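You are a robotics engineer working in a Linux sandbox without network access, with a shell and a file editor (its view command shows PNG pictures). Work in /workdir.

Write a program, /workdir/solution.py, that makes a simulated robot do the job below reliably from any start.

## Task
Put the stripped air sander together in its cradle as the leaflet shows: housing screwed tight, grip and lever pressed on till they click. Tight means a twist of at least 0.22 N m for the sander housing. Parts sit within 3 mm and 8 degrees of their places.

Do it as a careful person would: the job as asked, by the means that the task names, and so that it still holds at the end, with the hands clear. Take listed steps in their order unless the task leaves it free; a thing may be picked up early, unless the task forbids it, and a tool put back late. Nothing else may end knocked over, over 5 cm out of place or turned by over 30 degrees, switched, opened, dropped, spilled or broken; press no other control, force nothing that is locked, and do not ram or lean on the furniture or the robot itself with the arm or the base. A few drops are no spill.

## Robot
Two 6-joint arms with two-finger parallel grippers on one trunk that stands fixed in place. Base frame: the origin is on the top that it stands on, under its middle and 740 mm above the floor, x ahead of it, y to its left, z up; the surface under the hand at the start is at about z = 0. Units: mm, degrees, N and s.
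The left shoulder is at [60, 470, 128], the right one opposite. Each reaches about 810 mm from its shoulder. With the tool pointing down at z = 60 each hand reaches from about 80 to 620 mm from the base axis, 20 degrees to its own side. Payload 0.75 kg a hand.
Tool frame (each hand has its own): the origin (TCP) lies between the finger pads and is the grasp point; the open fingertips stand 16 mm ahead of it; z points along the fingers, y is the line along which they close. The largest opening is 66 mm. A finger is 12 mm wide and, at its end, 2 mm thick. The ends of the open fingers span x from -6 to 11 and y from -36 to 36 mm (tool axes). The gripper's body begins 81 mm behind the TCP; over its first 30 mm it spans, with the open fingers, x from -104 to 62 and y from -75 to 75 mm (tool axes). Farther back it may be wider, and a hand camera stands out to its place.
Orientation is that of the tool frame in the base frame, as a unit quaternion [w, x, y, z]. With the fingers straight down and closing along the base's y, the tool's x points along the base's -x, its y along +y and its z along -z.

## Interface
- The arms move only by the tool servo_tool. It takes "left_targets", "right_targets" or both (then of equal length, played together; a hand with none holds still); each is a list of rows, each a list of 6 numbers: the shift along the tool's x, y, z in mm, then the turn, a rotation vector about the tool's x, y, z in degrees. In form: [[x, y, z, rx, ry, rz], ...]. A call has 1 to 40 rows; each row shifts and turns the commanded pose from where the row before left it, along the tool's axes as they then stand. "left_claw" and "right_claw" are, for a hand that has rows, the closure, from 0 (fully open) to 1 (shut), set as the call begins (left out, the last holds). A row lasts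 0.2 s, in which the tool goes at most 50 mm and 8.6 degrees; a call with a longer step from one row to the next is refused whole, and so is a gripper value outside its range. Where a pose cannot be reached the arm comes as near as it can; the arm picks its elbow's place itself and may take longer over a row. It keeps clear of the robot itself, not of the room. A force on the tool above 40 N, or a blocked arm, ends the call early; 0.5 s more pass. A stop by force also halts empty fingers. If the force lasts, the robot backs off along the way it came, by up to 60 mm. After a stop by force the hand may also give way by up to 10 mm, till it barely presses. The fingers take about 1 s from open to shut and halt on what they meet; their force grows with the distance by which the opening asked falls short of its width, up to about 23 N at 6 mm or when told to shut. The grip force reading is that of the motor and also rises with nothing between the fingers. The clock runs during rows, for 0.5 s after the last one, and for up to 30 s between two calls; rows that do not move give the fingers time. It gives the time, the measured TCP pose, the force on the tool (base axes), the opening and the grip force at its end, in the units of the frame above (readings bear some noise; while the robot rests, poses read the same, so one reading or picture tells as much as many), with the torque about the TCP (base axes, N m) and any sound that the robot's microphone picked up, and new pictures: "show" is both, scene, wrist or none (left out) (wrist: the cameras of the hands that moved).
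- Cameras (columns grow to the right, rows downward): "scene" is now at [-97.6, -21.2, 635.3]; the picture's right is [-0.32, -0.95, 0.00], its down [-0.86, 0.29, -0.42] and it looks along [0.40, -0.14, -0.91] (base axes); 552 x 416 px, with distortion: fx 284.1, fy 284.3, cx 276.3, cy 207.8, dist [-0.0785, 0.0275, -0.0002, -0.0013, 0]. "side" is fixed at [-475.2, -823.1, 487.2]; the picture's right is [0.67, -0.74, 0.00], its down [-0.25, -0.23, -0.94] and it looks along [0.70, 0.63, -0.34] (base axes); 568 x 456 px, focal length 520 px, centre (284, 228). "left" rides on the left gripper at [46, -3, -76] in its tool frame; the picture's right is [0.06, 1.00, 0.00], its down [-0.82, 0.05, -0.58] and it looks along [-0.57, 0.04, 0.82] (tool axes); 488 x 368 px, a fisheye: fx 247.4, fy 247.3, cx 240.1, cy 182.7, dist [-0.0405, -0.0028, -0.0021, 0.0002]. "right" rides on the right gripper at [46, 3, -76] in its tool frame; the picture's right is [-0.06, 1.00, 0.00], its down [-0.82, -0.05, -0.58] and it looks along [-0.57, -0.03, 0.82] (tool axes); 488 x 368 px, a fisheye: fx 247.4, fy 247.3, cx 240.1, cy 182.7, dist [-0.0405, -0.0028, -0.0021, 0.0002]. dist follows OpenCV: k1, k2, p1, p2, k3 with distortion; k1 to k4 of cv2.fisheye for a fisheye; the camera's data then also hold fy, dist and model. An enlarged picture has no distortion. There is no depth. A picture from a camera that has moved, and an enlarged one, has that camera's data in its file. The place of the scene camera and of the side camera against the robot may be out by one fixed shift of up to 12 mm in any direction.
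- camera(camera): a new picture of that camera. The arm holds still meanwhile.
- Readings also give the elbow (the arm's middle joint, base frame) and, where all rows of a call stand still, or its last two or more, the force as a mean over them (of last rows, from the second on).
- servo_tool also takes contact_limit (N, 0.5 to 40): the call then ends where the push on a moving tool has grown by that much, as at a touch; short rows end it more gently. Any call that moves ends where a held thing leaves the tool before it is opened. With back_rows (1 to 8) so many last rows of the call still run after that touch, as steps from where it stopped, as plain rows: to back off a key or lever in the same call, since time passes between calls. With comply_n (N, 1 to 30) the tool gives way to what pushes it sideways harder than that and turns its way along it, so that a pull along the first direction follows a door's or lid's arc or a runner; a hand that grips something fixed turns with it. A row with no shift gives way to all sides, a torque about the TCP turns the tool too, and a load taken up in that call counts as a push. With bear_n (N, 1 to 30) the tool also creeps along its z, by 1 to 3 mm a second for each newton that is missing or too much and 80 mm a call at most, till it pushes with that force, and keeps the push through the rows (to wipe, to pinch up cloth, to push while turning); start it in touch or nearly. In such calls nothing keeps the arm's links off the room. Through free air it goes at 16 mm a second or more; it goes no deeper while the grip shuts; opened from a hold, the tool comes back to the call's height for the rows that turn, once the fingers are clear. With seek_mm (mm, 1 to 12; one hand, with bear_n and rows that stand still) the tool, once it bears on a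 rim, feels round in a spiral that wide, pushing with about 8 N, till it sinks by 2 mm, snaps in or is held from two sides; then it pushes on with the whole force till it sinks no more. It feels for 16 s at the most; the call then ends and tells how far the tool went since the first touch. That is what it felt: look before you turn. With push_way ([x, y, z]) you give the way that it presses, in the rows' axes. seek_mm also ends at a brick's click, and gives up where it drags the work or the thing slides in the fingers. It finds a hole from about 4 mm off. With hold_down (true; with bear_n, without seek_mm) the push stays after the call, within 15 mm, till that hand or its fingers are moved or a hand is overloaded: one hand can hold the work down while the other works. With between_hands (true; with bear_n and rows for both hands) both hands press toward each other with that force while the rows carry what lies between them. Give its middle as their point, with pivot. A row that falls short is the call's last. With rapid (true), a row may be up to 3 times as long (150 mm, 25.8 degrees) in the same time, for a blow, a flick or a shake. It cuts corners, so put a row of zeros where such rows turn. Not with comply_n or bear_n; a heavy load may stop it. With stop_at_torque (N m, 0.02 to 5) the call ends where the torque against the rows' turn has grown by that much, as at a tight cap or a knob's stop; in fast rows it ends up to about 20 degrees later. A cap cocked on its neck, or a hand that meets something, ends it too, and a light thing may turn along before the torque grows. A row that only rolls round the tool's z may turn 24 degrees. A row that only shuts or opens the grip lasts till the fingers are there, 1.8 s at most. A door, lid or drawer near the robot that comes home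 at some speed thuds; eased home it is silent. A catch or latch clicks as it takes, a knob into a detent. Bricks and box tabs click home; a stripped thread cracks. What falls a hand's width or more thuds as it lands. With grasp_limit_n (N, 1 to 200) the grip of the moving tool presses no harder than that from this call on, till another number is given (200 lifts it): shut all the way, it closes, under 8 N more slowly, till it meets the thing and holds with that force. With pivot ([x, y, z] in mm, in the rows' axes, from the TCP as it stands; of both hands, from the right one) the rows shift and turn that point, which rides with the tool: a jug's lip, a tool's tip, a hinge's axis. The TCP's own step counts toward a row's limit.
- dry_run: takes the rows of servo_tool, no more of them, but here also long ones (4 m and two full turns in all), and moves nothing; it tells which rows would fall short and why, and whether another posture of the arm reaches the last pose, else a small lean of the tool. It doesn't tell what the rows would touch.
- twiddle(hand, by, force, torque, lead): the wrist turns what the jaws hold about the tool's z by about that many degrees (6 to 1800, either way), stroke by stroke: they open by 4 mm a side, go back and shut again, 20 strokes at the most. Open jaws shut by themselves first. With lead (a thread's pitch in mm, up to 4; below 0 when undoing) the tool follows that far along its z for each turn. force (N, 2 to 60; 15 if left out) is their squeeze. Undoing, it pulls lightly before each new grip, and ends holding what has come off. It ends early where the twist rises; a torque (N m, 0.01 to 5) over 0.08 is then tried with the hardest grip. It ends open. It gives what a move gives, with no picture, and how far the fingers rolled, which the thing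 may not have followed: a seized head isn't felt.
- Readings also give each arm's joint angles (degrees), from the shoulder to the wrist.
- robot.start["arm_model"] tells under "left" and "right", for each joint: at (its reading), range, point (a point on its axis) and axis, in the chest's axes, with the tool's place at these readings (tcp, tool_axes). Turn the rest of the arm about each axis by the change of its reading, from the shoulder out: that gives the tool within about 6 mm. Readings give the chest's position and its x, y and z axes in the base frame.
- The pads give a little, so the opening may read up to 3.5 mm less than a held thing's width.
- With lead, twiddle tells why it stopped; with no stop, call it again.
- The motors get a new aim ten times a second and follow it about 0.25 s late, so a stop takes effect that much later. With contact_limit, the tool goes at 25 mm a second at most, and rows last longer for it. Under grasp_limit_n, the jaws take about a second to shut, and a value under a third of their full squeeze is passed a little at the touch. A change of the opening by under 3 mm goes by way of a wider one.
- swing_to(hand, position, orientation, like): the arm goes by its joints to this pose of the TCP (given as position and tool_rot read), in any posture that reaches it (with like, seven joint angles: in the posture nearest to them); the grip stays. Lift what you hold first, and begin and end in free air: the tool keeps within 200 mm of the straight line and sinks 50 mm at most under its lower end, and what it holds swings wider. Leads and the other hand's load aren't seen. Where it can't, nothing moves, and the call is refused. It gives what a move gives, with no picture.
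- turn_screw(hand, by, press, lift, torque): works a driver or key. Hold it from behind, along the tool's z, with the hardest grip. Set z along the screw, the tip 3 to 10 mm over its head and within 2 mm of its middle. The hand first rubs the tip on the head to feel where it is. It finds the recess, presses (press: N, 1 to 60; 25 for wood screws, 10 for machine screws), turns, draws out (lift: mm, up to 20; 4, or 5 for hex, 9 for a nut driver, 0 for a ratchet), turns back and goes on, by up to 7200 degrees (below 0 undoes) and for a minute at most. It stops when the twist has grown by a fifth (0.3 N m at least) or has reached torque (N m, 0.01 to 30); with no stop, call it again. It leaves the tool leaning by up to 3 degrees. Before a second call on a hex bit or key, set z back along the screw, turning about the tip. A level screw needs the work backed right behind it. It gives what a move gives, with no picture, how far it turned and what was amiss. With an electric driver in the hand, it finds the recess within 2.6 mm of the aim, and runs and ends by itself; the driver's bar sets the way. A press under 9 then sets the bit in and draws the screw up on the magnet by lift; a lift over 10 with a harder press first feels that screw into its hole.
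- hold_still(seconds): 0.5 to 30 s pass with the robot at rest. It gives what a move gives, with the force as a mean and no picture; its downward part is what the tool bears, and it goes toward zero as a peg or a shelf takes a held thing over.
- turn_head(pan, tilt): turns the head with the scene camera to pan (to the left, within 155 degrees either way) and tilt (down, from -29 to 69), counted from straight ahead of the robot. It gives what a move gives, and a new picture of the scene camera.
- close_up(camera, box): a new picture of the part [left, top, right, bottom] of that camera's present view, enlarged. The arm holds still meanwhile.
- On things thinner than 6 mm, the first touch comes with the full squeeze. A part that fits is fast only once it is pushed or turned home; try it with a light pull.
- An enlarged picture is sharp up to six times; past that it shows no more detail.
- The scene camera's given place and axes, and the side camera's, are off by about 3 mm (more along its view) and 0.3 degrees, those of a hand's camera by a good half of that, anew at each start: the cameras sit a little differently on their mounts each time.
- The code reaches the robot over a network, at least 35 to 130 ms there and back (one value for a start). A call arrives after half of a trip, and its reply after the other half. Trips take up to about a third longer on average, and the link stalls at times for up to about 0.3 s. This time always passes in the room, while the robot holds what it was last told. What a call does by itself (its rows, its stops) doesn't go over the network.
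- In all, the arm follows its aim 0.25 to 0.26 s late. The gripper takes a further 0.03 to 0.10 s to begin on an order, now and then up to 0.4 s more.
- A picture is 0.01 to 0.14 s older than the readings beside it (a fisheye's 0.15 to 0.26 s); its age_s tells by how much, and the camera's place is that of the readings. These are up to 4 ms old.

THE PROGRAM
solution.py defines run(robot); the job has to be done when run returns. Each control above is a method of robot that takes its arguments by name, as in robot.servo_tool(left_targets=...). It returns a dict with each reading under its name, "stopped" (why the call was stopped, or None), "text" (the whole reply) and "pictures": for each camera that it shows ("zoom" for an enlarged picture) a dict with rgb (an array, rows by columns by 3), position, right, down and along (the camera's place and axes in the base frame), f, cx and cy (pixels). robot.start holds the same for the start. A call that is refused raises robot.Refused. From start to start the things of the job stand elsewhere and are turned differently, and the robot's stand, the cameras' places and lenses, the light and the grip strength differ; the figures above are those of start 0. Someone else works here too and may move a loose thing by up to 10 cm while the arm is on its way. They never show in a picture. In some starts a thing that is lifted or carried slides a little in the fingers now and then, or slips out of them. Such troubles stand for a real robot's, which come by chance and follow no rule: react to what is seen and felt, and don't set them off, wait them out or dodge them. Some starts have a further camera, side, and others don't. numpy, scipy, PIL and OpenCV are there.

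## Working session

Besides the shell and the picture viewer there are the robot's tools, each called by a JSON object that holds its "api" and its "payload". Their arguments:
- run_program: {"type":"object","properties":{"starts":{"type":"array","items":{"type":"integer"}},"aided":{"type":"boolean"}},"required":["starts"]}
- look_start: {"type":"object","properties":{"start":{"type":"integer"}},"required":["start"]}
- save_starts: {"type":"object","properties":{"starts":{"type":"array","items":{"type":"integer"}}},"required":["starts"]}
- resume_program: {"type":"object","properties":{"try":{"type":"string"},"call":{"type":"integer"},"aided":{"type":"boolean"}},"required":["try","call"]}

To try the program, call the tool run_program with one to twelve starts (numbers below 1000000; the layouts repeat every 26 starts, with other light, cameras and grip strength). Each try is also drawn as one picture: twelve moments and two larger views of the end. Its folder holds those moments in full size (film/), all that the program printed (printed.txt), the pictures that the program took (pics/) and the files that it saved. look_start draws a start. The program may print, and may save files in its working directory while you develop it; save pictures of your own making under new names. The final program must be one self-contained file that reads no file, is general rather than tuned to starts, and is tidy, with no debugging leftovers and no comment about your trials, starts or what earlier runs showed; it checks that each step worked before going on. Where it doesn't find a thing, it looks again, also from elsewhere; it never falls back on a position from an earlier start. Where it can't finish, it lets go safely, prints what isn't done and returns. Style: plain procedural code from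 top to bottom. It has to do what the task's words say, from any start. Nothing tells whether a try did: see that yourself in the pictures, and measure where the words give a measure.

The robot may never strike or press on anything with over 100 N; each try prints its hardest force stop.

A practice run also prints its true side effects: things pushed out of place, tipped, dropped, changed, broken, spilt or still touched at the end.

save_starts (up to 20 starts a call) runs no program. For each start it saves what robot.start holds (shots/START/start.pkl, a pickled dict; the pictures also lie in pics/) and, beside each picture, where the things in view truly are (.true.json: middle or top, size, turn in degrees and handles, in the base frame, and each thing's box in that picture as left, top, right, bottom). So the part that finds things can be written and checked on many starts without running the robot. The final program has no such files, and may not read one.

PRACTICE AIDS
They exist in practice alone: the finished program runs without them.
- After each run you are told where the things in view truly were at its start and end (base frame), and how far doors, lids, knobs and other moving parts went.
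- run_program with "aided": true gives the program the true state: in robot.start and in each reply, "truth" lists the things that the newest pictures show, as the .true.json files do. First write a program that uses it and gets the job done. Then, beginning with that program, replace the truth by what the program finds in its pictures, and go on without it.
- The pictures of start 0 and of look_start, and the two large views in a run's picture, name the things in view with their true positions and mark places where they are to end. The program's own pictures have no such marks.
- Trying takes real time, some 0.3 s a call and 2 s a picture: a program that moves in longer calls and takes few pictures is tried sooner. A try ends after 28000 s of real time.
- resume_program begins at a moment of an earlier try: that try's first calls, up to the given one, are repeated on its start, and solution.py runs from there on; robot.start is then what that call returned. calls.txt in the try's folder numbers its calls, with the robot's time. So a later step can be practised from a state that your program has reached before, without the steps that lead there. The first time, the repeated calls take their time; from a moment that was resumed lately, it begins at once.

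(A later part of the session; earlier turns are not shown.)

```bash
cd /workdir && grep -v "^   \[f" runs/048_start45/printed.txt | cut -c1-240 | tail -90; cat src/t_top.py; cat src/x_dev.py
```

```text
== step 0 at call 0 t 0
== step 1 at call 40 t 53.6
== step 2 at call 41 t 53.6
== step 3 at call 41 t 53.6
   settle c59 True [0.8 0.  3.6] [ 0.2 -0.2 -0.1]
   lower to 47.0 c64 True [ 0.8  0.1 21.4] [ 1.2  0.1 13.5] [1.1 0.2 5.6] [1.2 0.2 1.4] [1.  0.2 0.2] [ 0.2 -0.2  0. ] F [0.4, 1.0, 2.3]
   take_hold c66 59.3
   check_held c71 (array([ 0.13,  0.22, 62.83]), array([-0.  ,  0.01, -1.  ]), 59.3)
   settle c72 True [ 0.2 -0.4  2.6] [0.  0.1 0.2]
   lower to 43.0 c91 False [ 0.1 -0.5 52.8] [ 0.6 -0.1 49.6] [ 0.6  0.  46. ] [ 0.1 -1.1 42.2] [ 0.2 -0.6 39. ] [ 0.6 -0.1 35.6] [ 0.1 -0.6 32. ] [ 0.2 -0.6 28.4] [ 0.3 -0.4 25.2] [-0.  -1.1 21. ] [ 0.2 -1.  18.5] [ 0.1 -0.9 15. ] [ 0.2 -0.
   inspect c97 ('housing', array([ 0.03, -0.12,  0.35, -0.08,  0.13,  0.18]), array([44.35, -1.82]))
== step 4 at call 97 t 124.2
securing the lever: the lever is no longer where it was
securing the lever: the lever is no longer where it was
securing the lever: the lever is no longer where it was
== step 5 at call 297 t 1032.3
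   settle c304 True [0.5 0.4 3.4] [-0.2 -0.4  0.2]
   lower to 21.2 c308 True [ 0.8  0.2 16.3] [0.7 0.3 8.6] [0.4 0.3 1.5] [ 0.8  0.2 -0.1] [-0.1 -0.3  0.1] F [1.5, 1.1, 3.0]
   take_hold c310 56.4
   check_held c315 (array([ 5.45, -0.  , 22.72]), array([ 0., -0., -1.]), 56.4)
   settle c316 True [0.  0.7 3.9] [ 0.2 -0.  -0. ]
   lower to 103.8 c320 True [0.1 0.4 9.1] [-0.1  0.4  5.5] [0.1 0.5 1.6] [0.1 0.6 0.2] [ 0.3 -0.   0. ] F [-0.2, 2.4, 3.1]
   <servo_tool c321> | heard: snap
   press_home c321 (True, np.float64(102.7), [-1.4, 2.5, 6.0])
== step 6 at call 324 t 1099.8
   settle c372 True [0.3 0.4 3.2] [-0. -0.  0.]
   lower to 14.5 c376 True [ 0.7 -0.   9.9] [0.7 0.  2.9] [0.4 0.  0.9] [ 0.6 -0.2 -0.3] [-0.1 -0.1 -0. ] F [0.7, 1.8, 2.6]
   take_hold c378 38.9
== step 7 at call 382 t 1318.5
   settle c427 True [0.4 0.3 3. ] [ 0.2 -0.1 -0.3]
   lower to 34.8 c437 True [-0.6 -3.5 32.6] [-1.8 -8.2 26.5] [ -2.8 -12.5  19.6] [ -3.5 -16.9  14. ] [ -5.1 -21.4   7.1] [ -5.9 -24.8   2.1] [ -5.6 -25.9   1.2] [ -5.4 -26.2   1. ] [ -5.5 -26.4   0.9] [ -5.2 -27.3   0.4] [ 0.  -0.3  0.1] F 
   take_hold c439 23.2
   check_held c444 (array([-36.51,   0.29,  26.16]), array([ 0.  , -0.03, -1.  ]), 23.2)
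   settle c445 True [0.4 0.2 3.9] [ 0.2 -0.2  0.1]
   <servo_tool c450> | heard: snap
   lower to 82.8 c453 False [0.6 0.5 9.6] [0.1 0.4 6.9] [0.1 0.2 2.7] [0.2 0.4 1.8] [0.2 0.3 1.1] [0.2 0.4 1.1] [0.3 0.5 1. ] [0.3 0.6 1. ] [ 0.4 -0.3  0.2] F [-0.2, -0.2, 12.6]
   press_home c453 (True, np.float64(83.9), [-0.2, -0.2, 12.6])
The sander is assembled.
                                                                                                                                                                                                                                                
real 3198 | securing the lever c135: the lever is no longer where it was | securing the lever c187: the lever is no longer where it was | securing the lever c239: the lever is no longer where it was
import random
def tru(arm,name):
    arm['robot'].camera(camera='scene'); v=[t for t in DEV['truth'] if t['name']==name]
    return v[0] if v else None
def record(bench,arm,name,tag):
    park(arm); t=tru(arm,name); print('LANDED',tag,t and (t['centre'],t['tilt'],t['yaw'])); keep(bench,DEV['k'],'d')
    R=random.Random(1)
    for j in range(2 if t else 0):
        p=np.array(t['centre'])+[R.uniform(-45,45),R.uniform(-45,45),0]; shot=look_down(arm,np.r_[p[:2],25])
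        pickle.dump(dict(shot=slim(shot),truth=t,place=p,places=arm['places'],hand=hand_in(arm,shot)['T'],gap=arm['gap']),open(f'{tag}_{j}.pkl','wb'))
    park(arm)
def odd(bench):
    if 'odd' not in DEV: t=tru(bench['right'],'paddle lever'); DEV['odd']=t['tilt']>10; DEV['R']=random.Random(int(bench['right']['places']['holder'][0,3]*100))
    return DEV['odd']
def lay_rotor(bench,name):
    if odd(bench): return
    arm=take_turn(bench,'left'); R=DEV['R']; T=find(arm,'rotor',(18,),[arm['places']['tray'][:3,3]]); b=bearing_from('left',T[:3,3])
    T=facing('rotor',T,b); pick(arm,'rotor',T,tool_at([0,0,11],0,-15))
    goal=apply(arm['places']['tray'],[R.choice([-40,40]),0,12+19]) if R.random()<.7 else np.r_[apply(arm['places']['tray'],[0,0,0])[:2]+[150,-40],19]
    put_down(arm,flat(*goal,b+R.uniform(-100,100))@frame(ry(-60))@flat(z=-11)); record(bench,arm,'slotted rotor','rotor')
def drop_lever(bench,name):
    if odd(bench): return
    arm=take_turn(bench,'right'); R=DEV['R']; T=find_lever(arm); reach_for(arm,'lever',T,LEVER_GRASP)
    h=R.choice([15,30,45,55,55,55]); f=R.choice([0,.2,.5]) if h==55 else 0
    move(arm,raised(tool_pose(arm),h),pace=10); d=(placed(arm,bench['built'],'foot')[:3,3]-T[:3,3])*f; d[2]=60*f
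    if f: move(arm,moved(tool_pose(arm),np.r_[d,0,0,0]))
    arm['load']=None; send(arm,[raised(arm['told'],3*k) for k in (1,2,3)],32); free_hand(arm); print('from',h,f); record(bench,arm,'paddle lever','lever')
def when_odd(step):
    return lambda bench,name: step(bench,name) if odd(bench) else None
STEPS=[STEPS[0],('lay rotor',lay_rotor),('drop lever',drop_lever)]+[(s[0],when_odd(s[1])) for s in STEPS if s[0] in('housing','securing the lever','grip','lever rest','lever')]
import pickle, time, base64, zlib
from PIL import Image
np.set_printoptions(precision=2,suppress=True,linewidth=200)
DEV=dict(n=0,calls=0,log=[],t=0,tag='')
_fit=fit
def slim(shot): return dict(shot,views=[{k:v for k,v in w.items() if isinstance(k,str)} for w in shot['views']])
def bare(t): return {k:v for k,v in t.items() if k!='model'}
def fit(shot,things,reaches,screens=()):
    before=dict(shot=slim(shot),things=[bare(t) for t in things],reaches=reaches,screens=[bare(t) for t in screens],tag=DEV['tag'],gap=DEV.get('gap'),call=DEV['calls'])
    _fit(shot,things,reaches,screens)
    DEV['n']+=1; name=f"f{DEV['n']:03d}_{things[-1]['kind'].replace(' ','')}"
    before['after']=dict(T=shot['T'],things=[bare(t) for t in things])
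    if DEV.get('quiet',(0,0))[0]==DEV['calls'] and DEV['quiet'][1]>14 and things[-1]['match']<.7: return
    DEV['quiet']=(DEV['calls'],DEV['quiet'][1]+1 if DEV.get('quiet',(0,0))[0]==DEV['calls'] else 0); pickle.dump(before,open(name+'.pkl','wb'))
    print(f"   [{name} c{DEV['calls']}]",between(before['shot']['T'],shot['T']) if shot['slack'].any() else '',*[f"{t['kind']} m{t['match']:.2f}/{t['seen']} {between(b['T'],t['T']) if t['slack'].any() else ''}" for t,b in zip(things,before['things'])])
_hand_model=hand_model
def hand_model(gap): DEV['gap']=gap; return _hand_model(gap)
_settle=settle
def settle(arm,goal,point=FINGERTIPS,*a,**k):
    c=DEV['calls']; DEV['watch']=(arm,goal,point,[]); ok=_settle(arm,goal,point,*a,**k); W=DEV.pop('watch')[3]
    print(f"   settle c{DEV['calls']} {ok}",*[w[:3].round(1) for w in W],W[-1][3:].round(1)); DEV['goal']=goal; return ok
_note=note
def note(arm,reply):
    r=_note(arm,reply)
    if 'watch' in DEV: a,g,p,W=DEV['watch']; W.append(between(g,tool_pose(a)@p))
    return r
_lower=lower
def lower(arm,z,point=FINGERTIPS,*a,**k):
    g=DEV.get('goal',tool_pose(arm)@point); g=raised(g,z-g[2,3]); DEV['watch']=(arm,g,point,[]); ok=_lower(arm,z,point,*a,**k); W=DEV.pop('watch')[3]
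    print(f"   lower to {z:.1f} c{DEV['calls']} {ok}",*[w[:3].round(1) for w in W],W[-1][3:].round(1) if W else '','F',DEV['last'].get(arm['hand']+'_force')); return ok
class Spy:
    def __init__(s,r): s.r=r; s.start=r.start; s.Refused=r.Refused
    def __getattr__(s,name):
        def call(**kw):
            DEV['calls']+=1; r=getattr(s.r,name)(**kw); DEV['t']=r.get('time_s',DEV['t'])
            if 'time_s' in r and 'left_force' in r: DEV['last']=r
            if 'truth' in r: DEV['truth']=r['truth']
            extra=[l for l in r['text'].split('\n') if not l.startswith(('time_s','left_','right_','chest','head pan','taken','left joints allow','right joints allow'))]
            if extra and name not in('camera','close_up'): print(f"   <{name} c{DEV['calls']}>",*extra,sep=' | ')
            return r
        return call
def snap(name,camera,point,radius):
    r=DEV['robot']; v=r.camera(camera=camera)['pictures'][camera]
    Image.fromarray(enlarge(r,camera,v,camera_pose(v),np.array(point,float),radius)['rgb']).save(name+'.png')
def keep(bench,k,tag=''):
    def strip(a): return {x:(dict(y,rgb=y['rgb']*0) if x=='lens' else y) for x,y in a.items() if x!='robot'}
    pickle.dump((k,DEV['calls'],{x:(strip(y) if x in SIDE else y) for x,y in bench.items() if x!='robot'}),open(f'state_{k}{tag}.pkl','wb')); print(f"== step {k}{tag} at call {DEV['calls']} t {DEV['t']}")
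def logged(name,show):
    f=globals()[name]
    def g(*a,**k):
        r=f(*a,**k); print(f"   {name} c{DEV['calls']}",show(r,*a)); return r
    globals()[name]=g
logged('take_hold',lambda r,arm,*a:arm['gap'])
logged('check_held',lambda r,arm,*a:(arm['held'][:3,3],arm['held'][2,:3],arm['gap']))
logged('inspect',lambda r,arm,kind,built,guide,seat,grasp:(kind,None if r is None else between(placed(arm,built,guide)@seat,r),None if r is None else between(placed(arm,built,'foot'),r)[[2,5]]))
logged('roll',lambda r,arm,*a:(round(arm['q'][5],1),r['right_moment'][2]))
logged('read_rotor',lambda r,bench:(r,bench['empty'],round(yaw_of(bench['built']['rotor'][1]),1)))
logged('wiggle',lambda r,arm,*a:a)
logged('press_home',lambda r,arm:(r,round(height(arm,arm['held']),1),DEV['last']['right_force']))
_try=try_step
if RESUME is not None:
    def new_arm(robot,hand): return {'robot':robot}
NAMES=[s[0] for s in STEPS]; DEV['sum']=[]
def try_step(bench,name,step,*details):
    k=NAMES.index(name)
    if RESUME is not None and 'resumed' not in DEV:
        DEV['resumed'],DEV['calls'],old=pickle.loads(zlib.decompress(base64.b64decode(RESUME))); DEV['last']=bench['robot'].start
        for x,y in old.items():
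            if x in SIDE: bench[x].update(y); bench[x].setdefault('trouble spots',[])
            else: bench[x]=y
    if k<DEV.get('resumed',0) or (k and ONLY is not None and k not in ONLY): return True
    keep(bench,k); DEV['bench'],DEV['k']=bench,k
    def spy(*a):
        try: return step(*a)
        except Exception as e: DEV['sum'].append(f"{name} c{DEV['calls']}: {e}"); raise
    return _try(bench,name,spy,*details)
_run=run
def run(robot):
    t0=time.time(); DEV['robot']=Spy(robot)
    try: _run(DEV['robot'])
    except Exception as e:
        import traceback; tb=traceback.extract_tb(e.__traceback__); DEV['sum'].append(f"FAILED {e!r} {[(f.name,f.lineno) for f in tb[2:]]}")
    print(' '*2600); print('real',round(time.time()-t0),'|',' | '.join(filter(None,DEV['sum']))[:900])

if RESUME is not None:
    _fh=free_hand
    def free_hand(arm):
        _fh(arm); DEV['frees']=DEV.get('frees',0)+1
        if DEV['frees']>=2: raise RuntimeError('enough')
```

```bash
cd /workdir && cat src/c_vision.py src/b_models.py src/e_look.py
```

```text
# ---------------------------------------------------------------- measuring in pictures
# A shot is a set of views (a picture and close-ups of it) that share one camera pose T.

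def camera_pose(view):
    u, _, v = np.linalg.svd(np.stack([view['right'], view['down'], view['along']], 1))
    return frame(u @ v, view['position'])


def project(view, T, points):
    x, y, z = np.moveaxis((points - T[:3, 3]) @ T[:3, :3], -1, 0)
    z = np.maximum(z, 1e-3)
    u, v = x / z, y / z
    r2 = u * u + v * v + 1e-12
    if view.get('model') == 'fisheye':
        angle = np.arctan(np.sqrt(r2))
        scale = angle * np.polyval([*view['dist'][::-1], 1], angle ** 2) / np.sqrt(r2)
        u, v = u * scale, v * scale
    elif view.get('model'):
        k1, k2, p1, p2, k3 = view['dist']
        scale = np.polyval([k3, k2, k1, 1], np.minimum(r2, 2.0))
        u, v = u * scale + 2 * p1 * u * v + p2 * (r2 + 2 * u * u), v * scale + p1 * (r2 + 2 * v * v) + 2 * p2 * u * v
    return np.stack([view['cx'] + view['f'] * u, view['cy'] + view.get('fy', view['f']) * v], -1) - 0.5


def in_picture(view, pixels, margin=3):
    height, width = view['rgb'].shape[:2]
    inside = ((pixels > margin) & (pixels < [width - 1 - margin, height - 1 - margin])).all(-1)
    if view.get('model') == 'fisheye':
        inside &= norm(pixels - [view['cx'], view['cy']], axis=-1) < 0.93 * view['f'] - margin
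    return inside


def sample(view, pixels, blur):
    blur = round(2 * blur) / 2
    if ('blurred', blur) not in view:
        red, green, blue = cv2.split(cv2.GaussianBlur(view['rgb'].astype(np.float32), (0, 0), blur))
        rust = (red - 1.8 * green + 0.8 * blue) / (red + green + 20)
        view['blurred', blur] = cv2.merge([red, green, blue, 300 * np.maximum(rust - 0.04, 0)])
    return cv2.remap(view['blurred', blur], pixels.astype(np.float32), None, cv2.INTER_CUBIC,
                     borderMode=cv2.BORDER_REPLICATE)


def contour(shape, eye, colour):
    rays = shape - eye
    ahead = rays.mean(0) / norm(rays.mean(0))
    right = np.cross(ahead, [0.31, 0.95, 0.01])
    seen = np.stack([rays @ right, rays @ np.cross(right, ahead)], 1) / (rays @ ahead)[:, None]
    loop = shape[ConvexHull(seen).vertices]
    return polyline(loop, colour, max(0.6, np.ptp(shape, axis=0).max() / 35))


def hidden(points, eye, thing, margin):
    """Which points the thing's solids, grown by margin, hide from the eye."""
    back = inv(thing['T'])
    points, eye = apply(back, points), apply(back, eye)
    result = np.zeros(len(points), bool)
    for planes in thing['model']['solids']:
        out_at_eye = planes[:, :3] @ eye + planes[:, 3] - margin
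        rate = (points - eye) @ planes[:, :3].T
        cross = -out_at_eye / np.where(abs(rate) < 1e-9, 1e-9, rate)
        result |= np.where(rate < 0, cross, 0).max(1) < np.where(rate >= 0, cross, 1).min(1).clip(max=1)
    return result


def visible_edges(thing, eye, others):
    """Points, tangents, colours and edge numbers of what the eye can see of a thing, in the base frame."""
    local_eye = apply(inv(thing['T']), eye)
    edges = thing['model']['edges'] + [contour(s, local_eye, c) for s, c in thing['model']['contours']]
    points = apply(thing['T'], np.vstack([e[0] for e in edges]))
    tangents = np.vstack([e[1] for e in edges]) @ thing['T'][:3, :3].T
    numbers = np.repeat(np.arange(len(edges)), [len(e[0]) for e in edges])
    colours = np.array([e[2] or (0, 0, 0, 0) for e in edges], float)[numbers]
    seen = ~hidden(points, eye, thing, -0.6)
    for other in others:
        if other is not thing:
            seen &= ~hidden(points, eye, other, 1.0 if other['kind'] == 'hand' else -0.3)
    return points[seen], tangents[seen], colours[seen], numbers[seen]


def find_edges(view, T, points, tangents, colours, reach):
    """Look across each model edge, about reach mm each way, for the edge in the picture.

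    Gives the distance to it (mm), how that changes as the point moves, the picture's scale there
    (pixels per mm), whether the point is in the picture, and whether an edge was found.
    """
    at = project(view, T, points)
    slope = np.stack([(project(view, T, points + 0.01 * d) - at) / 0.01 for d in np.eye(3)], 2)
    along = np.einsum('nij,nj->ni', slope, tangents)
    along /= norm(along, axis=1)[:, None] + 1e-9
    across = np.stack([-along[:, 1], along[:, 0]], 1)
    rate = np.einsum('ni,nij->nj', across, slope)
    scale = norm(rate, axis=1) + 1e-9
    inside = in_picture(view, at)
    if not inside.any():
        return np.zeros(len(at)), rate, scale, inside, inside
    span = float(np.clip(reach * np.median(scale[inside]), 2.0, 40))
    offsets = np.arange(-np.ceil(span) - 1.5, np.ceil(span) + 1.6, 0.5)
    line = at[:, None] + offsets[None, :, None] * across[:, None]
    profile = sum(sample(view, line + k * along[:, None], max(1.0, span / 10)) for k in (-1.5, 0, 1.5)) / 3
    change, offsets = profile[:, :-2] - profile[:, 2:], offsets[1:-1]
    strength = np.where(colours.any(1)[:, None], np.einsum('nsc,nc->ns', change, colours), 0.8 * norm(change, axis=2))
    a, b, c = strength[:, :-2], strength[:, 1:-1], strength[:, 2:]
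    peaks = (b >= a) & (b > c) & (b > 2.5 / max(1.0, span / 10))
    merit = peaks * np.sqrt(np.maximum(b, 0)) * np.exp(-0.5 * (offsets[1:-1] / (0.8 * span)) ** 2)
    best = (np.arange(len(at)), merit.argmax(1))
    offset = offsets[1:-1][best[1]] + 0.25 * (a[best] - c[best]) / np.minimum(a[best] - 2 * b[best] + c[best], -1e-6)
    return offset / scale, rate / scale[:, None], scale, inside, inside & peaks[best]


def fit(shot, things, reaches, screens=()):
    """Move the camera and the things, each within its slack, till the models lie on the picture.

    Screens only hide things.  Sets each thing's 'match', the share of its visible edges that were
    found in place, and 'matches', the same edge by edge.
    """
    movers = [shot, *things]
    priors = [m['T'] for m in movers]
    slack = np.concatenate([m['slack'] for m in movers])
    for reach in reaches:
        eye = shot['T'][:3, 3]
        rows, misses, noises = [], [], []
        for k, thing in enumerate(things, 1):
            points, tangents, colours, numbers = visible_edges(thing, eye, [*things, *screens])
            thing['match'], thing['seen'], thing['matches'] = 0.0, 0, np.zeros(20)
            if len(points) < 3:
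                continue
            found = [find_edges(view, shot['T'], points, tangents, colours, reach) for view in shot['views']]
            sharpest = np.argmax([f[2] * f[3] for f in found], 0), np.arange(len(points))
            miss, rate, scale, inside, good = (np.stack(column)[sharpest] for column in zip(*found))
            noise = 0.06 + 0.35 / scale
            J = np.zeros((len(points), len(slack)))
            J[:, :6] = -np.c_[rate, np.radians(np.cross(points - eye, rate))]
            J[:, 6 * k:6 * k + 6] = np.c_[rate, np.radians(np.cross(points - thing['T'][:3, 3], rate))]
            rows.append(J[good])
            misses.append(miss[good])
            noises.append(noise[good])
            thing['seen'] = int(inside.sum())
            there = good & (abs(miss) < 2.2 * noise)
            thing['match'] = float(there.sum() / max(thing['seen'], 20))
            thing['matches'] = np.bincount(numbers, there, 20) / np.bincount(numbers, inside, 20).clip(5)
        if not rows:
            return
        J, miss, noise = np.vstack(rows) * slack, np.concatenate(misses), np.concatenate(noises)
        so_far = np.concatenate([between(p, m['T']) for p, m in zip(priors, movers)]) / np.maximum(slack, 1e-3)
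        step = np.zeros(len(slack))
        for width in np.geomspace(1.0, 0.25, 8):
            spread = np.maximum(width * reach, 1.5 * noise)
            weight = (1 + ((miss - J @ step) / spread) ** 2) ** -2 / (2 * spread) ** 2
            step = np.linalg.solve((J.T * weight) @ J + np.eye(len(slack)), (J.T * weight) @ miss - so_far * (slack > 0))
        for mover, part in zip(movers, (step * slack).reshape(-1, 6)):
            mover['T'] = moved(mover['T'], part)


def edge_field(patch, colour):
    """How a patch's edges run, as complex numbers; without a colour, at twice the angle, so either contrast counts."""
    down, right = np.gradient(patch @ np.float32(colour) if colour else patch, axis=(0, 1))
    slope = -right - 1j * down
    if colour:
        return slope / (abs(slope) + 3)
    strength = np.sqrt((abs(slope) ** 2).sum(2)) + 1e-6
    return (slope ** 2).sum(2) / (strength * (strength + 4))


def scan(view, T, kinds, middle, half, step, yaws=(0,), z=0.0, tilt=np.eye(3)):
    """Match models against a picture over a square of the table; gives (score, pose), best first."""
    groups, layer = {}, 0.1 if tilt[2, 2] == 1 else 4
    for kind in kinds:
        for points, tangents, colour in MODELS[kind]['edges']:
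            level = abs(tangents[:, 2]) < 1e-3
            for (x, y, height), (dx, dy, _) in zip(points[level] @ tilt.T, tangents[level] @ tilt.T):
                groups.setdefault((layer * round(height / layer), colour), []).append((x + 1j * y, dy - 1j * dx))
    groups = {key: np.array(group).T for key, group in groups.items()}
    size, count = int(max(abs(g[0]).max() for g in groups.values()) / step) + 2, int(half / step)
    axis = np.arange(-count - size, count + size + 1) * step
    x, y = np.meshgrid(middle[0] + axis, middle[1] + axis)
    scores = np.zeros((len(yaws), 2 * count + 1, 2 * count + 1), np.float32)
    for (height, colour), (points, normals) in groups.items():
        pixels = project(view, T, np.dstack([x, y, np.full(x.shape, z + height)]))
        inside = in_picture(view, pixels)
        pitch = np.median(norm(np.diff(pixels, axis=1), axis=2)[inside[:, 1:]]) if inside[:, 1:].any() else 1
        field = inside * edge_field(cv2.GaussianBlur(sample(view, pixels, np.clip(0.4 * pitch, 0.5, 8)), (0, 0), 0.8), colour)
        field = np.dstack([field.real, field.imag]).astype(np.float32)
        for score, spin in zip(scores, np.exp(1j * np.radians(yaws))):
            at, ways = np.round(points * spin / step) + size * (1 + 1j), (normals * spin) ** (1 if colour else 2)
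            kernel = np.zeros((2 * size + 1, 2 * size + 1, 2), np.float32)
            np.add.at(kernel, (at.imag.astype(int), at.real.astype(int)), np.c_[ways.real, ways.imag])
            score += cv2.matchTemplate(field, kernel, cv2.TM_CCORR)
    best, which = scores.max(0) / sum(g.shape[1] for g in groups.values()), scores.argmax(0)
    results = []
    for _ in range(5):
        row, column = np.unravel_index(best.argmax(), best.shape)
        if best[row, column] > 0:
            pose = flat(x[0, column + size], y[row + size, 0], z, yaws[which[row, column]]) @ frame(tilt)
            results.append((float(best[row, column]), pose))
        cv2.circle(best, (int(column), int(row)), max(2, size // 2), 0, -1)
    return results


# ---------------------------------------------------------------- models of the things
# An edge is (points, tangents, colour): it runs counter-clockwise round a patch that has more of
# that colour than its surroundings (None: any contrast).  A contour is the outline of a convex
# shape, which depends on the eye.  Solids hide what lies behind them.

WOOD = (0.9, 0.0, -0.6, 0)               # weights of red, green, blue and of the vanes' rusty hue
YELLOW = (0.2, 0.5, -0.8, 0)
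RED = (0.6, -0.7, -0.3, 0)
RUST = (0, 0, 0, 1)
BRIGHT = (0.45, 0.45, 0.45, 0)
DARK = (-0.45, -0.45, -0.45, 0)
SLOTS = (36, 108, 180, 252, 324)


def minus(colour):
    return tuple(-c for c in colour)


def ring(r, z, x=0.0, y=0.0, n=48):
    a = np.linspace(0, 2 * np.pi, n, endpoint=False)
    return np.stack([x + r * np.cos(a), y + r * np.sin(a), np.full(n, float(z))], 1)


def corners(x0, x1, y0, y1, z):
    return np.array([[x0, y0, z], [x1, y0, z], [x1, y1, z], [x0, y1, z]], float)


def block(x0, x1, y0, y1, z0, z1):
    return np.vstack([corners(x0, x1, y0, y1, z0), corners(x0, x1, y0, y1, z1)])


def drum(*profile, x=0.0, n=72):
    return np.vstack([ring(r, z, x, n=n) for r, z in profile])


def circle(r, z, colour, x=0.0, y=0.0):
    points = ring(r, z, x, y, int(np.clip(4 * r, 16, 110)))
    along = np.roll(points, -1, 0) - np.roll(points, 1, 0)
    return points, along / norm(along, axis=1)[:, None], colour


def polyline(points, colour, pitch, closed=True):
    points = np.array(points, float)
    if closed:
        points = np.vstack([points, points[:1]])
    steps = np.diff(points, axis=0)
    ends = np.r_[0, np.cumsum(norm(steps, axis=1))]
    count = max(2, round(ends[-1] / pitch))
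    at = (np.arange(count) + 0.5) * ends[-1] / count
    k = np.searchsorted(ends, at) - 1
    along = steps[k] / norm(steps[k], axis=1)[:, None]
    return points[k] + along * (at - ends[k])[:, None], along, colour


def model(edges=(), contours=(), solids=(), good=0.7, least=0.69, **facts):
    """Facts: height of the top over the origin, width for the fingers, period of its symmetry.

    A match of good settles a choice between poses; it takes one of least to tell the thing from its surroundings.
    """
    points = np.vstack([part[0] for part in (*edges, *contours)])
    middle = (points.min(0) + points.max(0)) / 2
    return dict(edges=list(edges), contours=list(contours), middle=middle, radius=norm(points - middle, axis=1).max(),
                solids=[np.unique(ConvexHull(s).equations.round(5), axis=0) for s in solids], good=good, least=least, **facts)


def board(length, width, top, solids=()):
    a, b = length / 2, width / 2
    return model([polyline(corners(-a, a, -b, b, top), WOOD, 4)], solids=solids, height=top, width=width, period=180)


def foot_model():
    tab = corners(-88, -45.4, -10, 10, 29)
    return model([circle(61.6, 9.6, YELLOW), circle(3.78, 93.8, BRIGHT), circle(0.8, 85.7, BRIGHT, 20.7),
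                  circle(25.8, 46.8, None), polyline(tab, None, 3, False)],
                 solids=[drum((52, 12), (52, 24), (38, 36), (26, 46.5)), block(-88, -46, -10, 10, 16, 29),
                         drum((5, 47), (5, 92), n=16), drum((2, 47), (2, 82), x=20.5, n=12)])


def plate_model(middle):
    disc = drum((25, 0.3), (25, 8.7))
    return model([circle(24.75, 9, None), middle, circle(2.9, 9, DARK, 20.5)], [(disc, None)], [disc],
                 height=9, width=50, period=360)


def rotor_model():
    slot = [[15.3, 2.45, 22], [6.8, 2.45, 22], [6.8, -2.45, 22], [15.3, -2.45, 22]]
    arc = ring(15.96, 22, n=72)[2:13] @ rz(1).T
    return model([circle(5.78, 22, DARK), *(polyline(apply(flat(yaw=a), slot), DARK, 1.2, False) for a in SLOTS),
                  *(polyline(apply(flat(yaw=a), arc), None, 1.5, False) for a in SLOTS)],
                 solids=[drum((16, 0), (16, 20))], least=0.6, height=22, width=32, period=72)


def vane_shape():
    return np.vstack([block(-4.25, 4.25, -1.2, 1.2, 0.4, 20.6), block(-3.85, 3.85, -1.6, 1.6, 0.4, 20.6),
                      block(-3.85, 3.85, -1.2, 1.2, 0, 21)])


def vane_model():
    ends = [polyline([[x, -1.2, 20.8], [x, 1.2, 20.8]], None, 0.6, False) for x in (-4.05, 4.05)]
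    return model(ends, [(vane_shape(), RUST)], [vane_shape()], 0.5, 0.5, height=21, width=3.2, period=180)


def fallen_vane_model(axes, height, width):
    shape = vane_shape()[:, axes] + [-10.5, 0, height / 2]
    return model([], [(shape, RUST)], [shape], height=height, width=width, period=180)


def housing_model():
    shell = drum((29.85, 0.5), (29.85, 63.5))
    nut = np.array([[x, y, 30.3 + z] for x in (75, 85.8) for y, z, _ in ring(8.95, 0, n=6)])
    return model([circle(29.12, 64, None), circle(12.96, 64, DARK), polyline(corners(51.9, 60.3, -8.2, 8.2, 44.1), DARK, 1.2)],
                 [(shell, None), (nut, YELLOW)], [shell, block(28, 76, -14, 14, 18, 44)], 0.85, 0.6,
                 height=64, width=60, period=360)


def grip_model():
    dome = drum((28.97, 6), *((28.97 * t, 14 + 5 * (1 - t * t) ** 0.52) for t in (1, 0.95, 0.85, 0.7, 0.5, 0.25)))
    return model([circle(28.97, 14, None)], [(dome, DARK)], [dome], height=19, width=58, period=0)


def lever_model():
    half = np.array([[43.1, 11.8, 5.3], [43.1, 11.8, 24.5], [35.7, 11.8, 24.5], [10.5, 11.8, 46.4], [-5, 18.3, 46.4],
                     *ring(8.5, 46.4, -34.9, 9.8, 16)[4:9]])
    outline = np.vstack([half, half[::-1] * [1, -1, 1]])
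    ramp, paddle = outline[[2, 3, -4, -3]], outline[3:-3]
    return model([polyline(outline[1:-1], None, 2, False), polyline(outline[[-2, -1, 0, 1]], None, 1)],
                 solids=[block(28, 43.1, -12, 12, 6, 24.5), np.vstack([ramp, ramp - 6 * UP]), np.vstack([paddle, paddle - 3 * UP])],
                 height=47, width=24, period=360)


def finger_outline(gap, side):
    """Corners of one finger: along its far inner edge, its end and its near outer edge."""
    far, near = TIP + [-5, gap / 2 - 0.15, 0], TIP + [5, gap / 2 - 0.15, 0]
    outer = near + [0, 1.55, 0]
    return np.array([far + [-10.6, 2.95, -30], far, near, outer, outer + [5.6, 14.7, -30]]) * [1, side, 1]


def hand_model(gap):
    edges, solids = [], []
    for side in (1, -1):
        edges.append(polyline(finger_outline(gap, side)[::side], None, 1.0, False))
        wedge = np.vstack([corners(-1.3, 8.7, -0.15, 1.4, 15.2), corners(-26, 22, 6.5, 36, -55)])
        solids.append((wedge + [0, gap / 2, 0]) * [1, side, 1])
    return model(edges, solids=solids)


MODELS = {
    'tray': board(240, 160, 11.4),
    'holder': board(160, 40, 16.2, [block(-80, 80, -20, 20, 0, 16.2)]),
    'rest': board(130, 120, 11.2),
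    'collar': model([circle(19.6, 6, None), circle(12.7, 6, None)], height=7, width=40, period=0),
    'cradle': board(190, 160, 11.4, [block(-90, -70, -27.6, 27.6, 0, 32)]),
    'foot': foot_model(),
    'bearing': model([circle(11.75, 8, RED), circle(7.85, 8, minus(RED)), circle(5.85, 8, DARK)],
                     solids=[drum((14, 0), (14, 8))], height=8, width=28, period=0),
    'lower plate': plate_model(circle(6.2, 9, DARK)),
    'upper plate': plate_model(circle(14.9, 9, None)),
    'cylinder': model([circle(24.8, 22, None), circle(19.54, 22, DARK, -2.55), circle(2.7, 22, DARK, 20.5)],
                      [(drum((25, 0.3), (25, 21.7)), DARK)], [drum((25, 0), (25, 20))], 0.62, height=22, width=50, period=360),
    'rotor': rotor_model(),
    'vane': vane_model(),
    'lying vane': fallen_vane_model([2, 0, 1], 3.2, 8.5),
    'vane on edge': fallen_vane_model([2, 1, 0], 8.5, 3.2),
    'housing': housing_model(),
    'grip': grip_model(),
    'lever': lever_model(),
}


def body(kind, T, slack=(0, 0, 0, 0, 0, 0)):
    """A thing at pose T; slack is how far a fit may expect it to be off (mm and degrees, base axes)."""
    return {'kind': kind, 'model': MODELS[kind], 'T': T, 'slack': np.array(slack, float)}


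# ---------------------------------------------------------------- looking and calibrating

CALIBRATED = (1.5, 1.5, 1.5, 0.3, 0.3, 0.3)     # how far off the calibrated arm may still be


def enlarge(robot, camera, lens, T, middle, radius):
    """A close-up of a ball in the camera's view."""
    height, width = lens['rgb'].shape[:2]
    pixels = project(lens, T, middle + apply(frame(T[:3, :3]), ring(radius, 0, n=12)))
    centre = (pixels.min(0) + pixels.max(0)) / 2
    half = np.clip(np.ptp(pixels, axis=0).max() / 2, 35, height / 2 - 1)
    centre = np.clip(centre, half, np.array([width, height]) - half)
    box = np.r_[centre - half, centre + half].astype(int).tolist()
    return robot.close_up(camera=camera, box=box)['pictures']['zoom']


def look(arm, *details):
    """A shot from the hand camera, with a close-up for each (point, radius)."""
    robot, hand = arm['robot'], arm['hand']
    T = tool_pose(arm) @ arm['mount']
    views = [robot.camera(camera=hand)['pictures'][hand]]
    views += [enlarge(robot, hand, arm['lens'], T, np.asarray(point, float), radius) for point, radius in details]
    return {'views': views, 'T': T, 'slack': np.array(CALIBRATED)}


def hand_in(arm, shot):
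    return {'kind': 'hand', 'model': hand_model(arm['gap']), 'T': shot['T'] @ inv(arm['mount']), 'slack': np.zeros(6)}


def believe(arm, shot):
    """Correct the arm's model so that it agrees with the camera pose that a fit has found."""
    arm['fix'] = between(model_pose(arm['hand'], arm['errors'], arm['q']), shot['T'] @ inv(arm['mount']))


def find_fingertips(arm):
    """The camera is not quite where it is said to be: measure it against the fingers."""
    shot = dict(look(arm, (apply(tool_pose(arm), TIP), 42)), slack=np.zeros(6))
    fingers = dict(hand_in(arm, shot), slack=np.array([4, 4, 4, 0, 0, 0.0]))
    fit(shot, [fingers], (4, 3, 2, 1, 0.5, 0.4, 0.4))
    if fingers['match'] > 0.6:
        arm['mount'] = inv(fingers['T']) @ shot['T']
    return fingers['match'] > 0.6


def viewpoint(point, yaw, lean, distance):
    """A tool pose from which the hand camera has a clear view of a point that far ahead."""
    R = rz(yaw) @ ry(180 - lean)
    return frame(R, np.asarray(point, float) - R @ [8 - 0.17 * distance, 0, distance])


def sight_board(arm, kinds, T, spread):
    """Where the camera is against a board that should lie within spread of T; None if it isn't seen."""
    shot = look(arm, (T[:3, 3], 135))
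    screens = [hand_in(arm, shot)]
    for _, guess in scan(shot['views'][0], shot['T'], kinds, T[:2, 3], spread, 3, yaw_of(T) + np.arange(-9, 10, 1.5))[:2]:
        trial = dict(shot, T=T @ inv(guess) @ shot['T'], slack=np.array([25, 25, 12, 4, 4, 4.0]))
        screens = [hand_in(arm, trial)]
        things = [body(kind, T) for kind in kinds]
        fit(trial, things, (10, 8, 6, 4, 3, 2, 1.2, 0.8, 0.8), screens)
        if things[0]['match'] > 0.7:
            return inv(T) @ trial['T']
    return None


def calibrate(arm, boards, sightings):
    """Find the joints' errors and the boards' places that explain all sightings (name, q, camera on board)."""
    names = sorted({name for name, _, _ in sightings})
    expected = np.r_[1, 1.5, 1.5, 2, 2, 2, 0.5, 0.5, 0.5, 0.5, 0.8, 0.2, 0.2, 0.2, [8, 8, 1] * len(names)]

    def placed(x):
        return {name: moved(boards[name], [dx, dy, 0, 0, 0, da]) for name, (dx, dy, da) in zip(names, x[14:].reshape(-1, 3))}

    def misses(x):
        places = placed(x)
        steps = [between(model_pose(arm['hand'], x[:14], q) @ arm['mount'] @ inv(seen), places[name])
                 for name, q, seen in sightings]
        return np.r_[(np.array(steps) / [0.5, 0.5, 0.5, 0.2, 0.2, 0.15]).ravel(), x / expected]

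    result = least_squares(misses, np.zeros(len(expected)), loss='soft_l1', f_scale=2, max_nfev=30)
    arm['errors'], arm['fix'] = result.x[:14], np.zeros(6)
    return placed(result.x)
```

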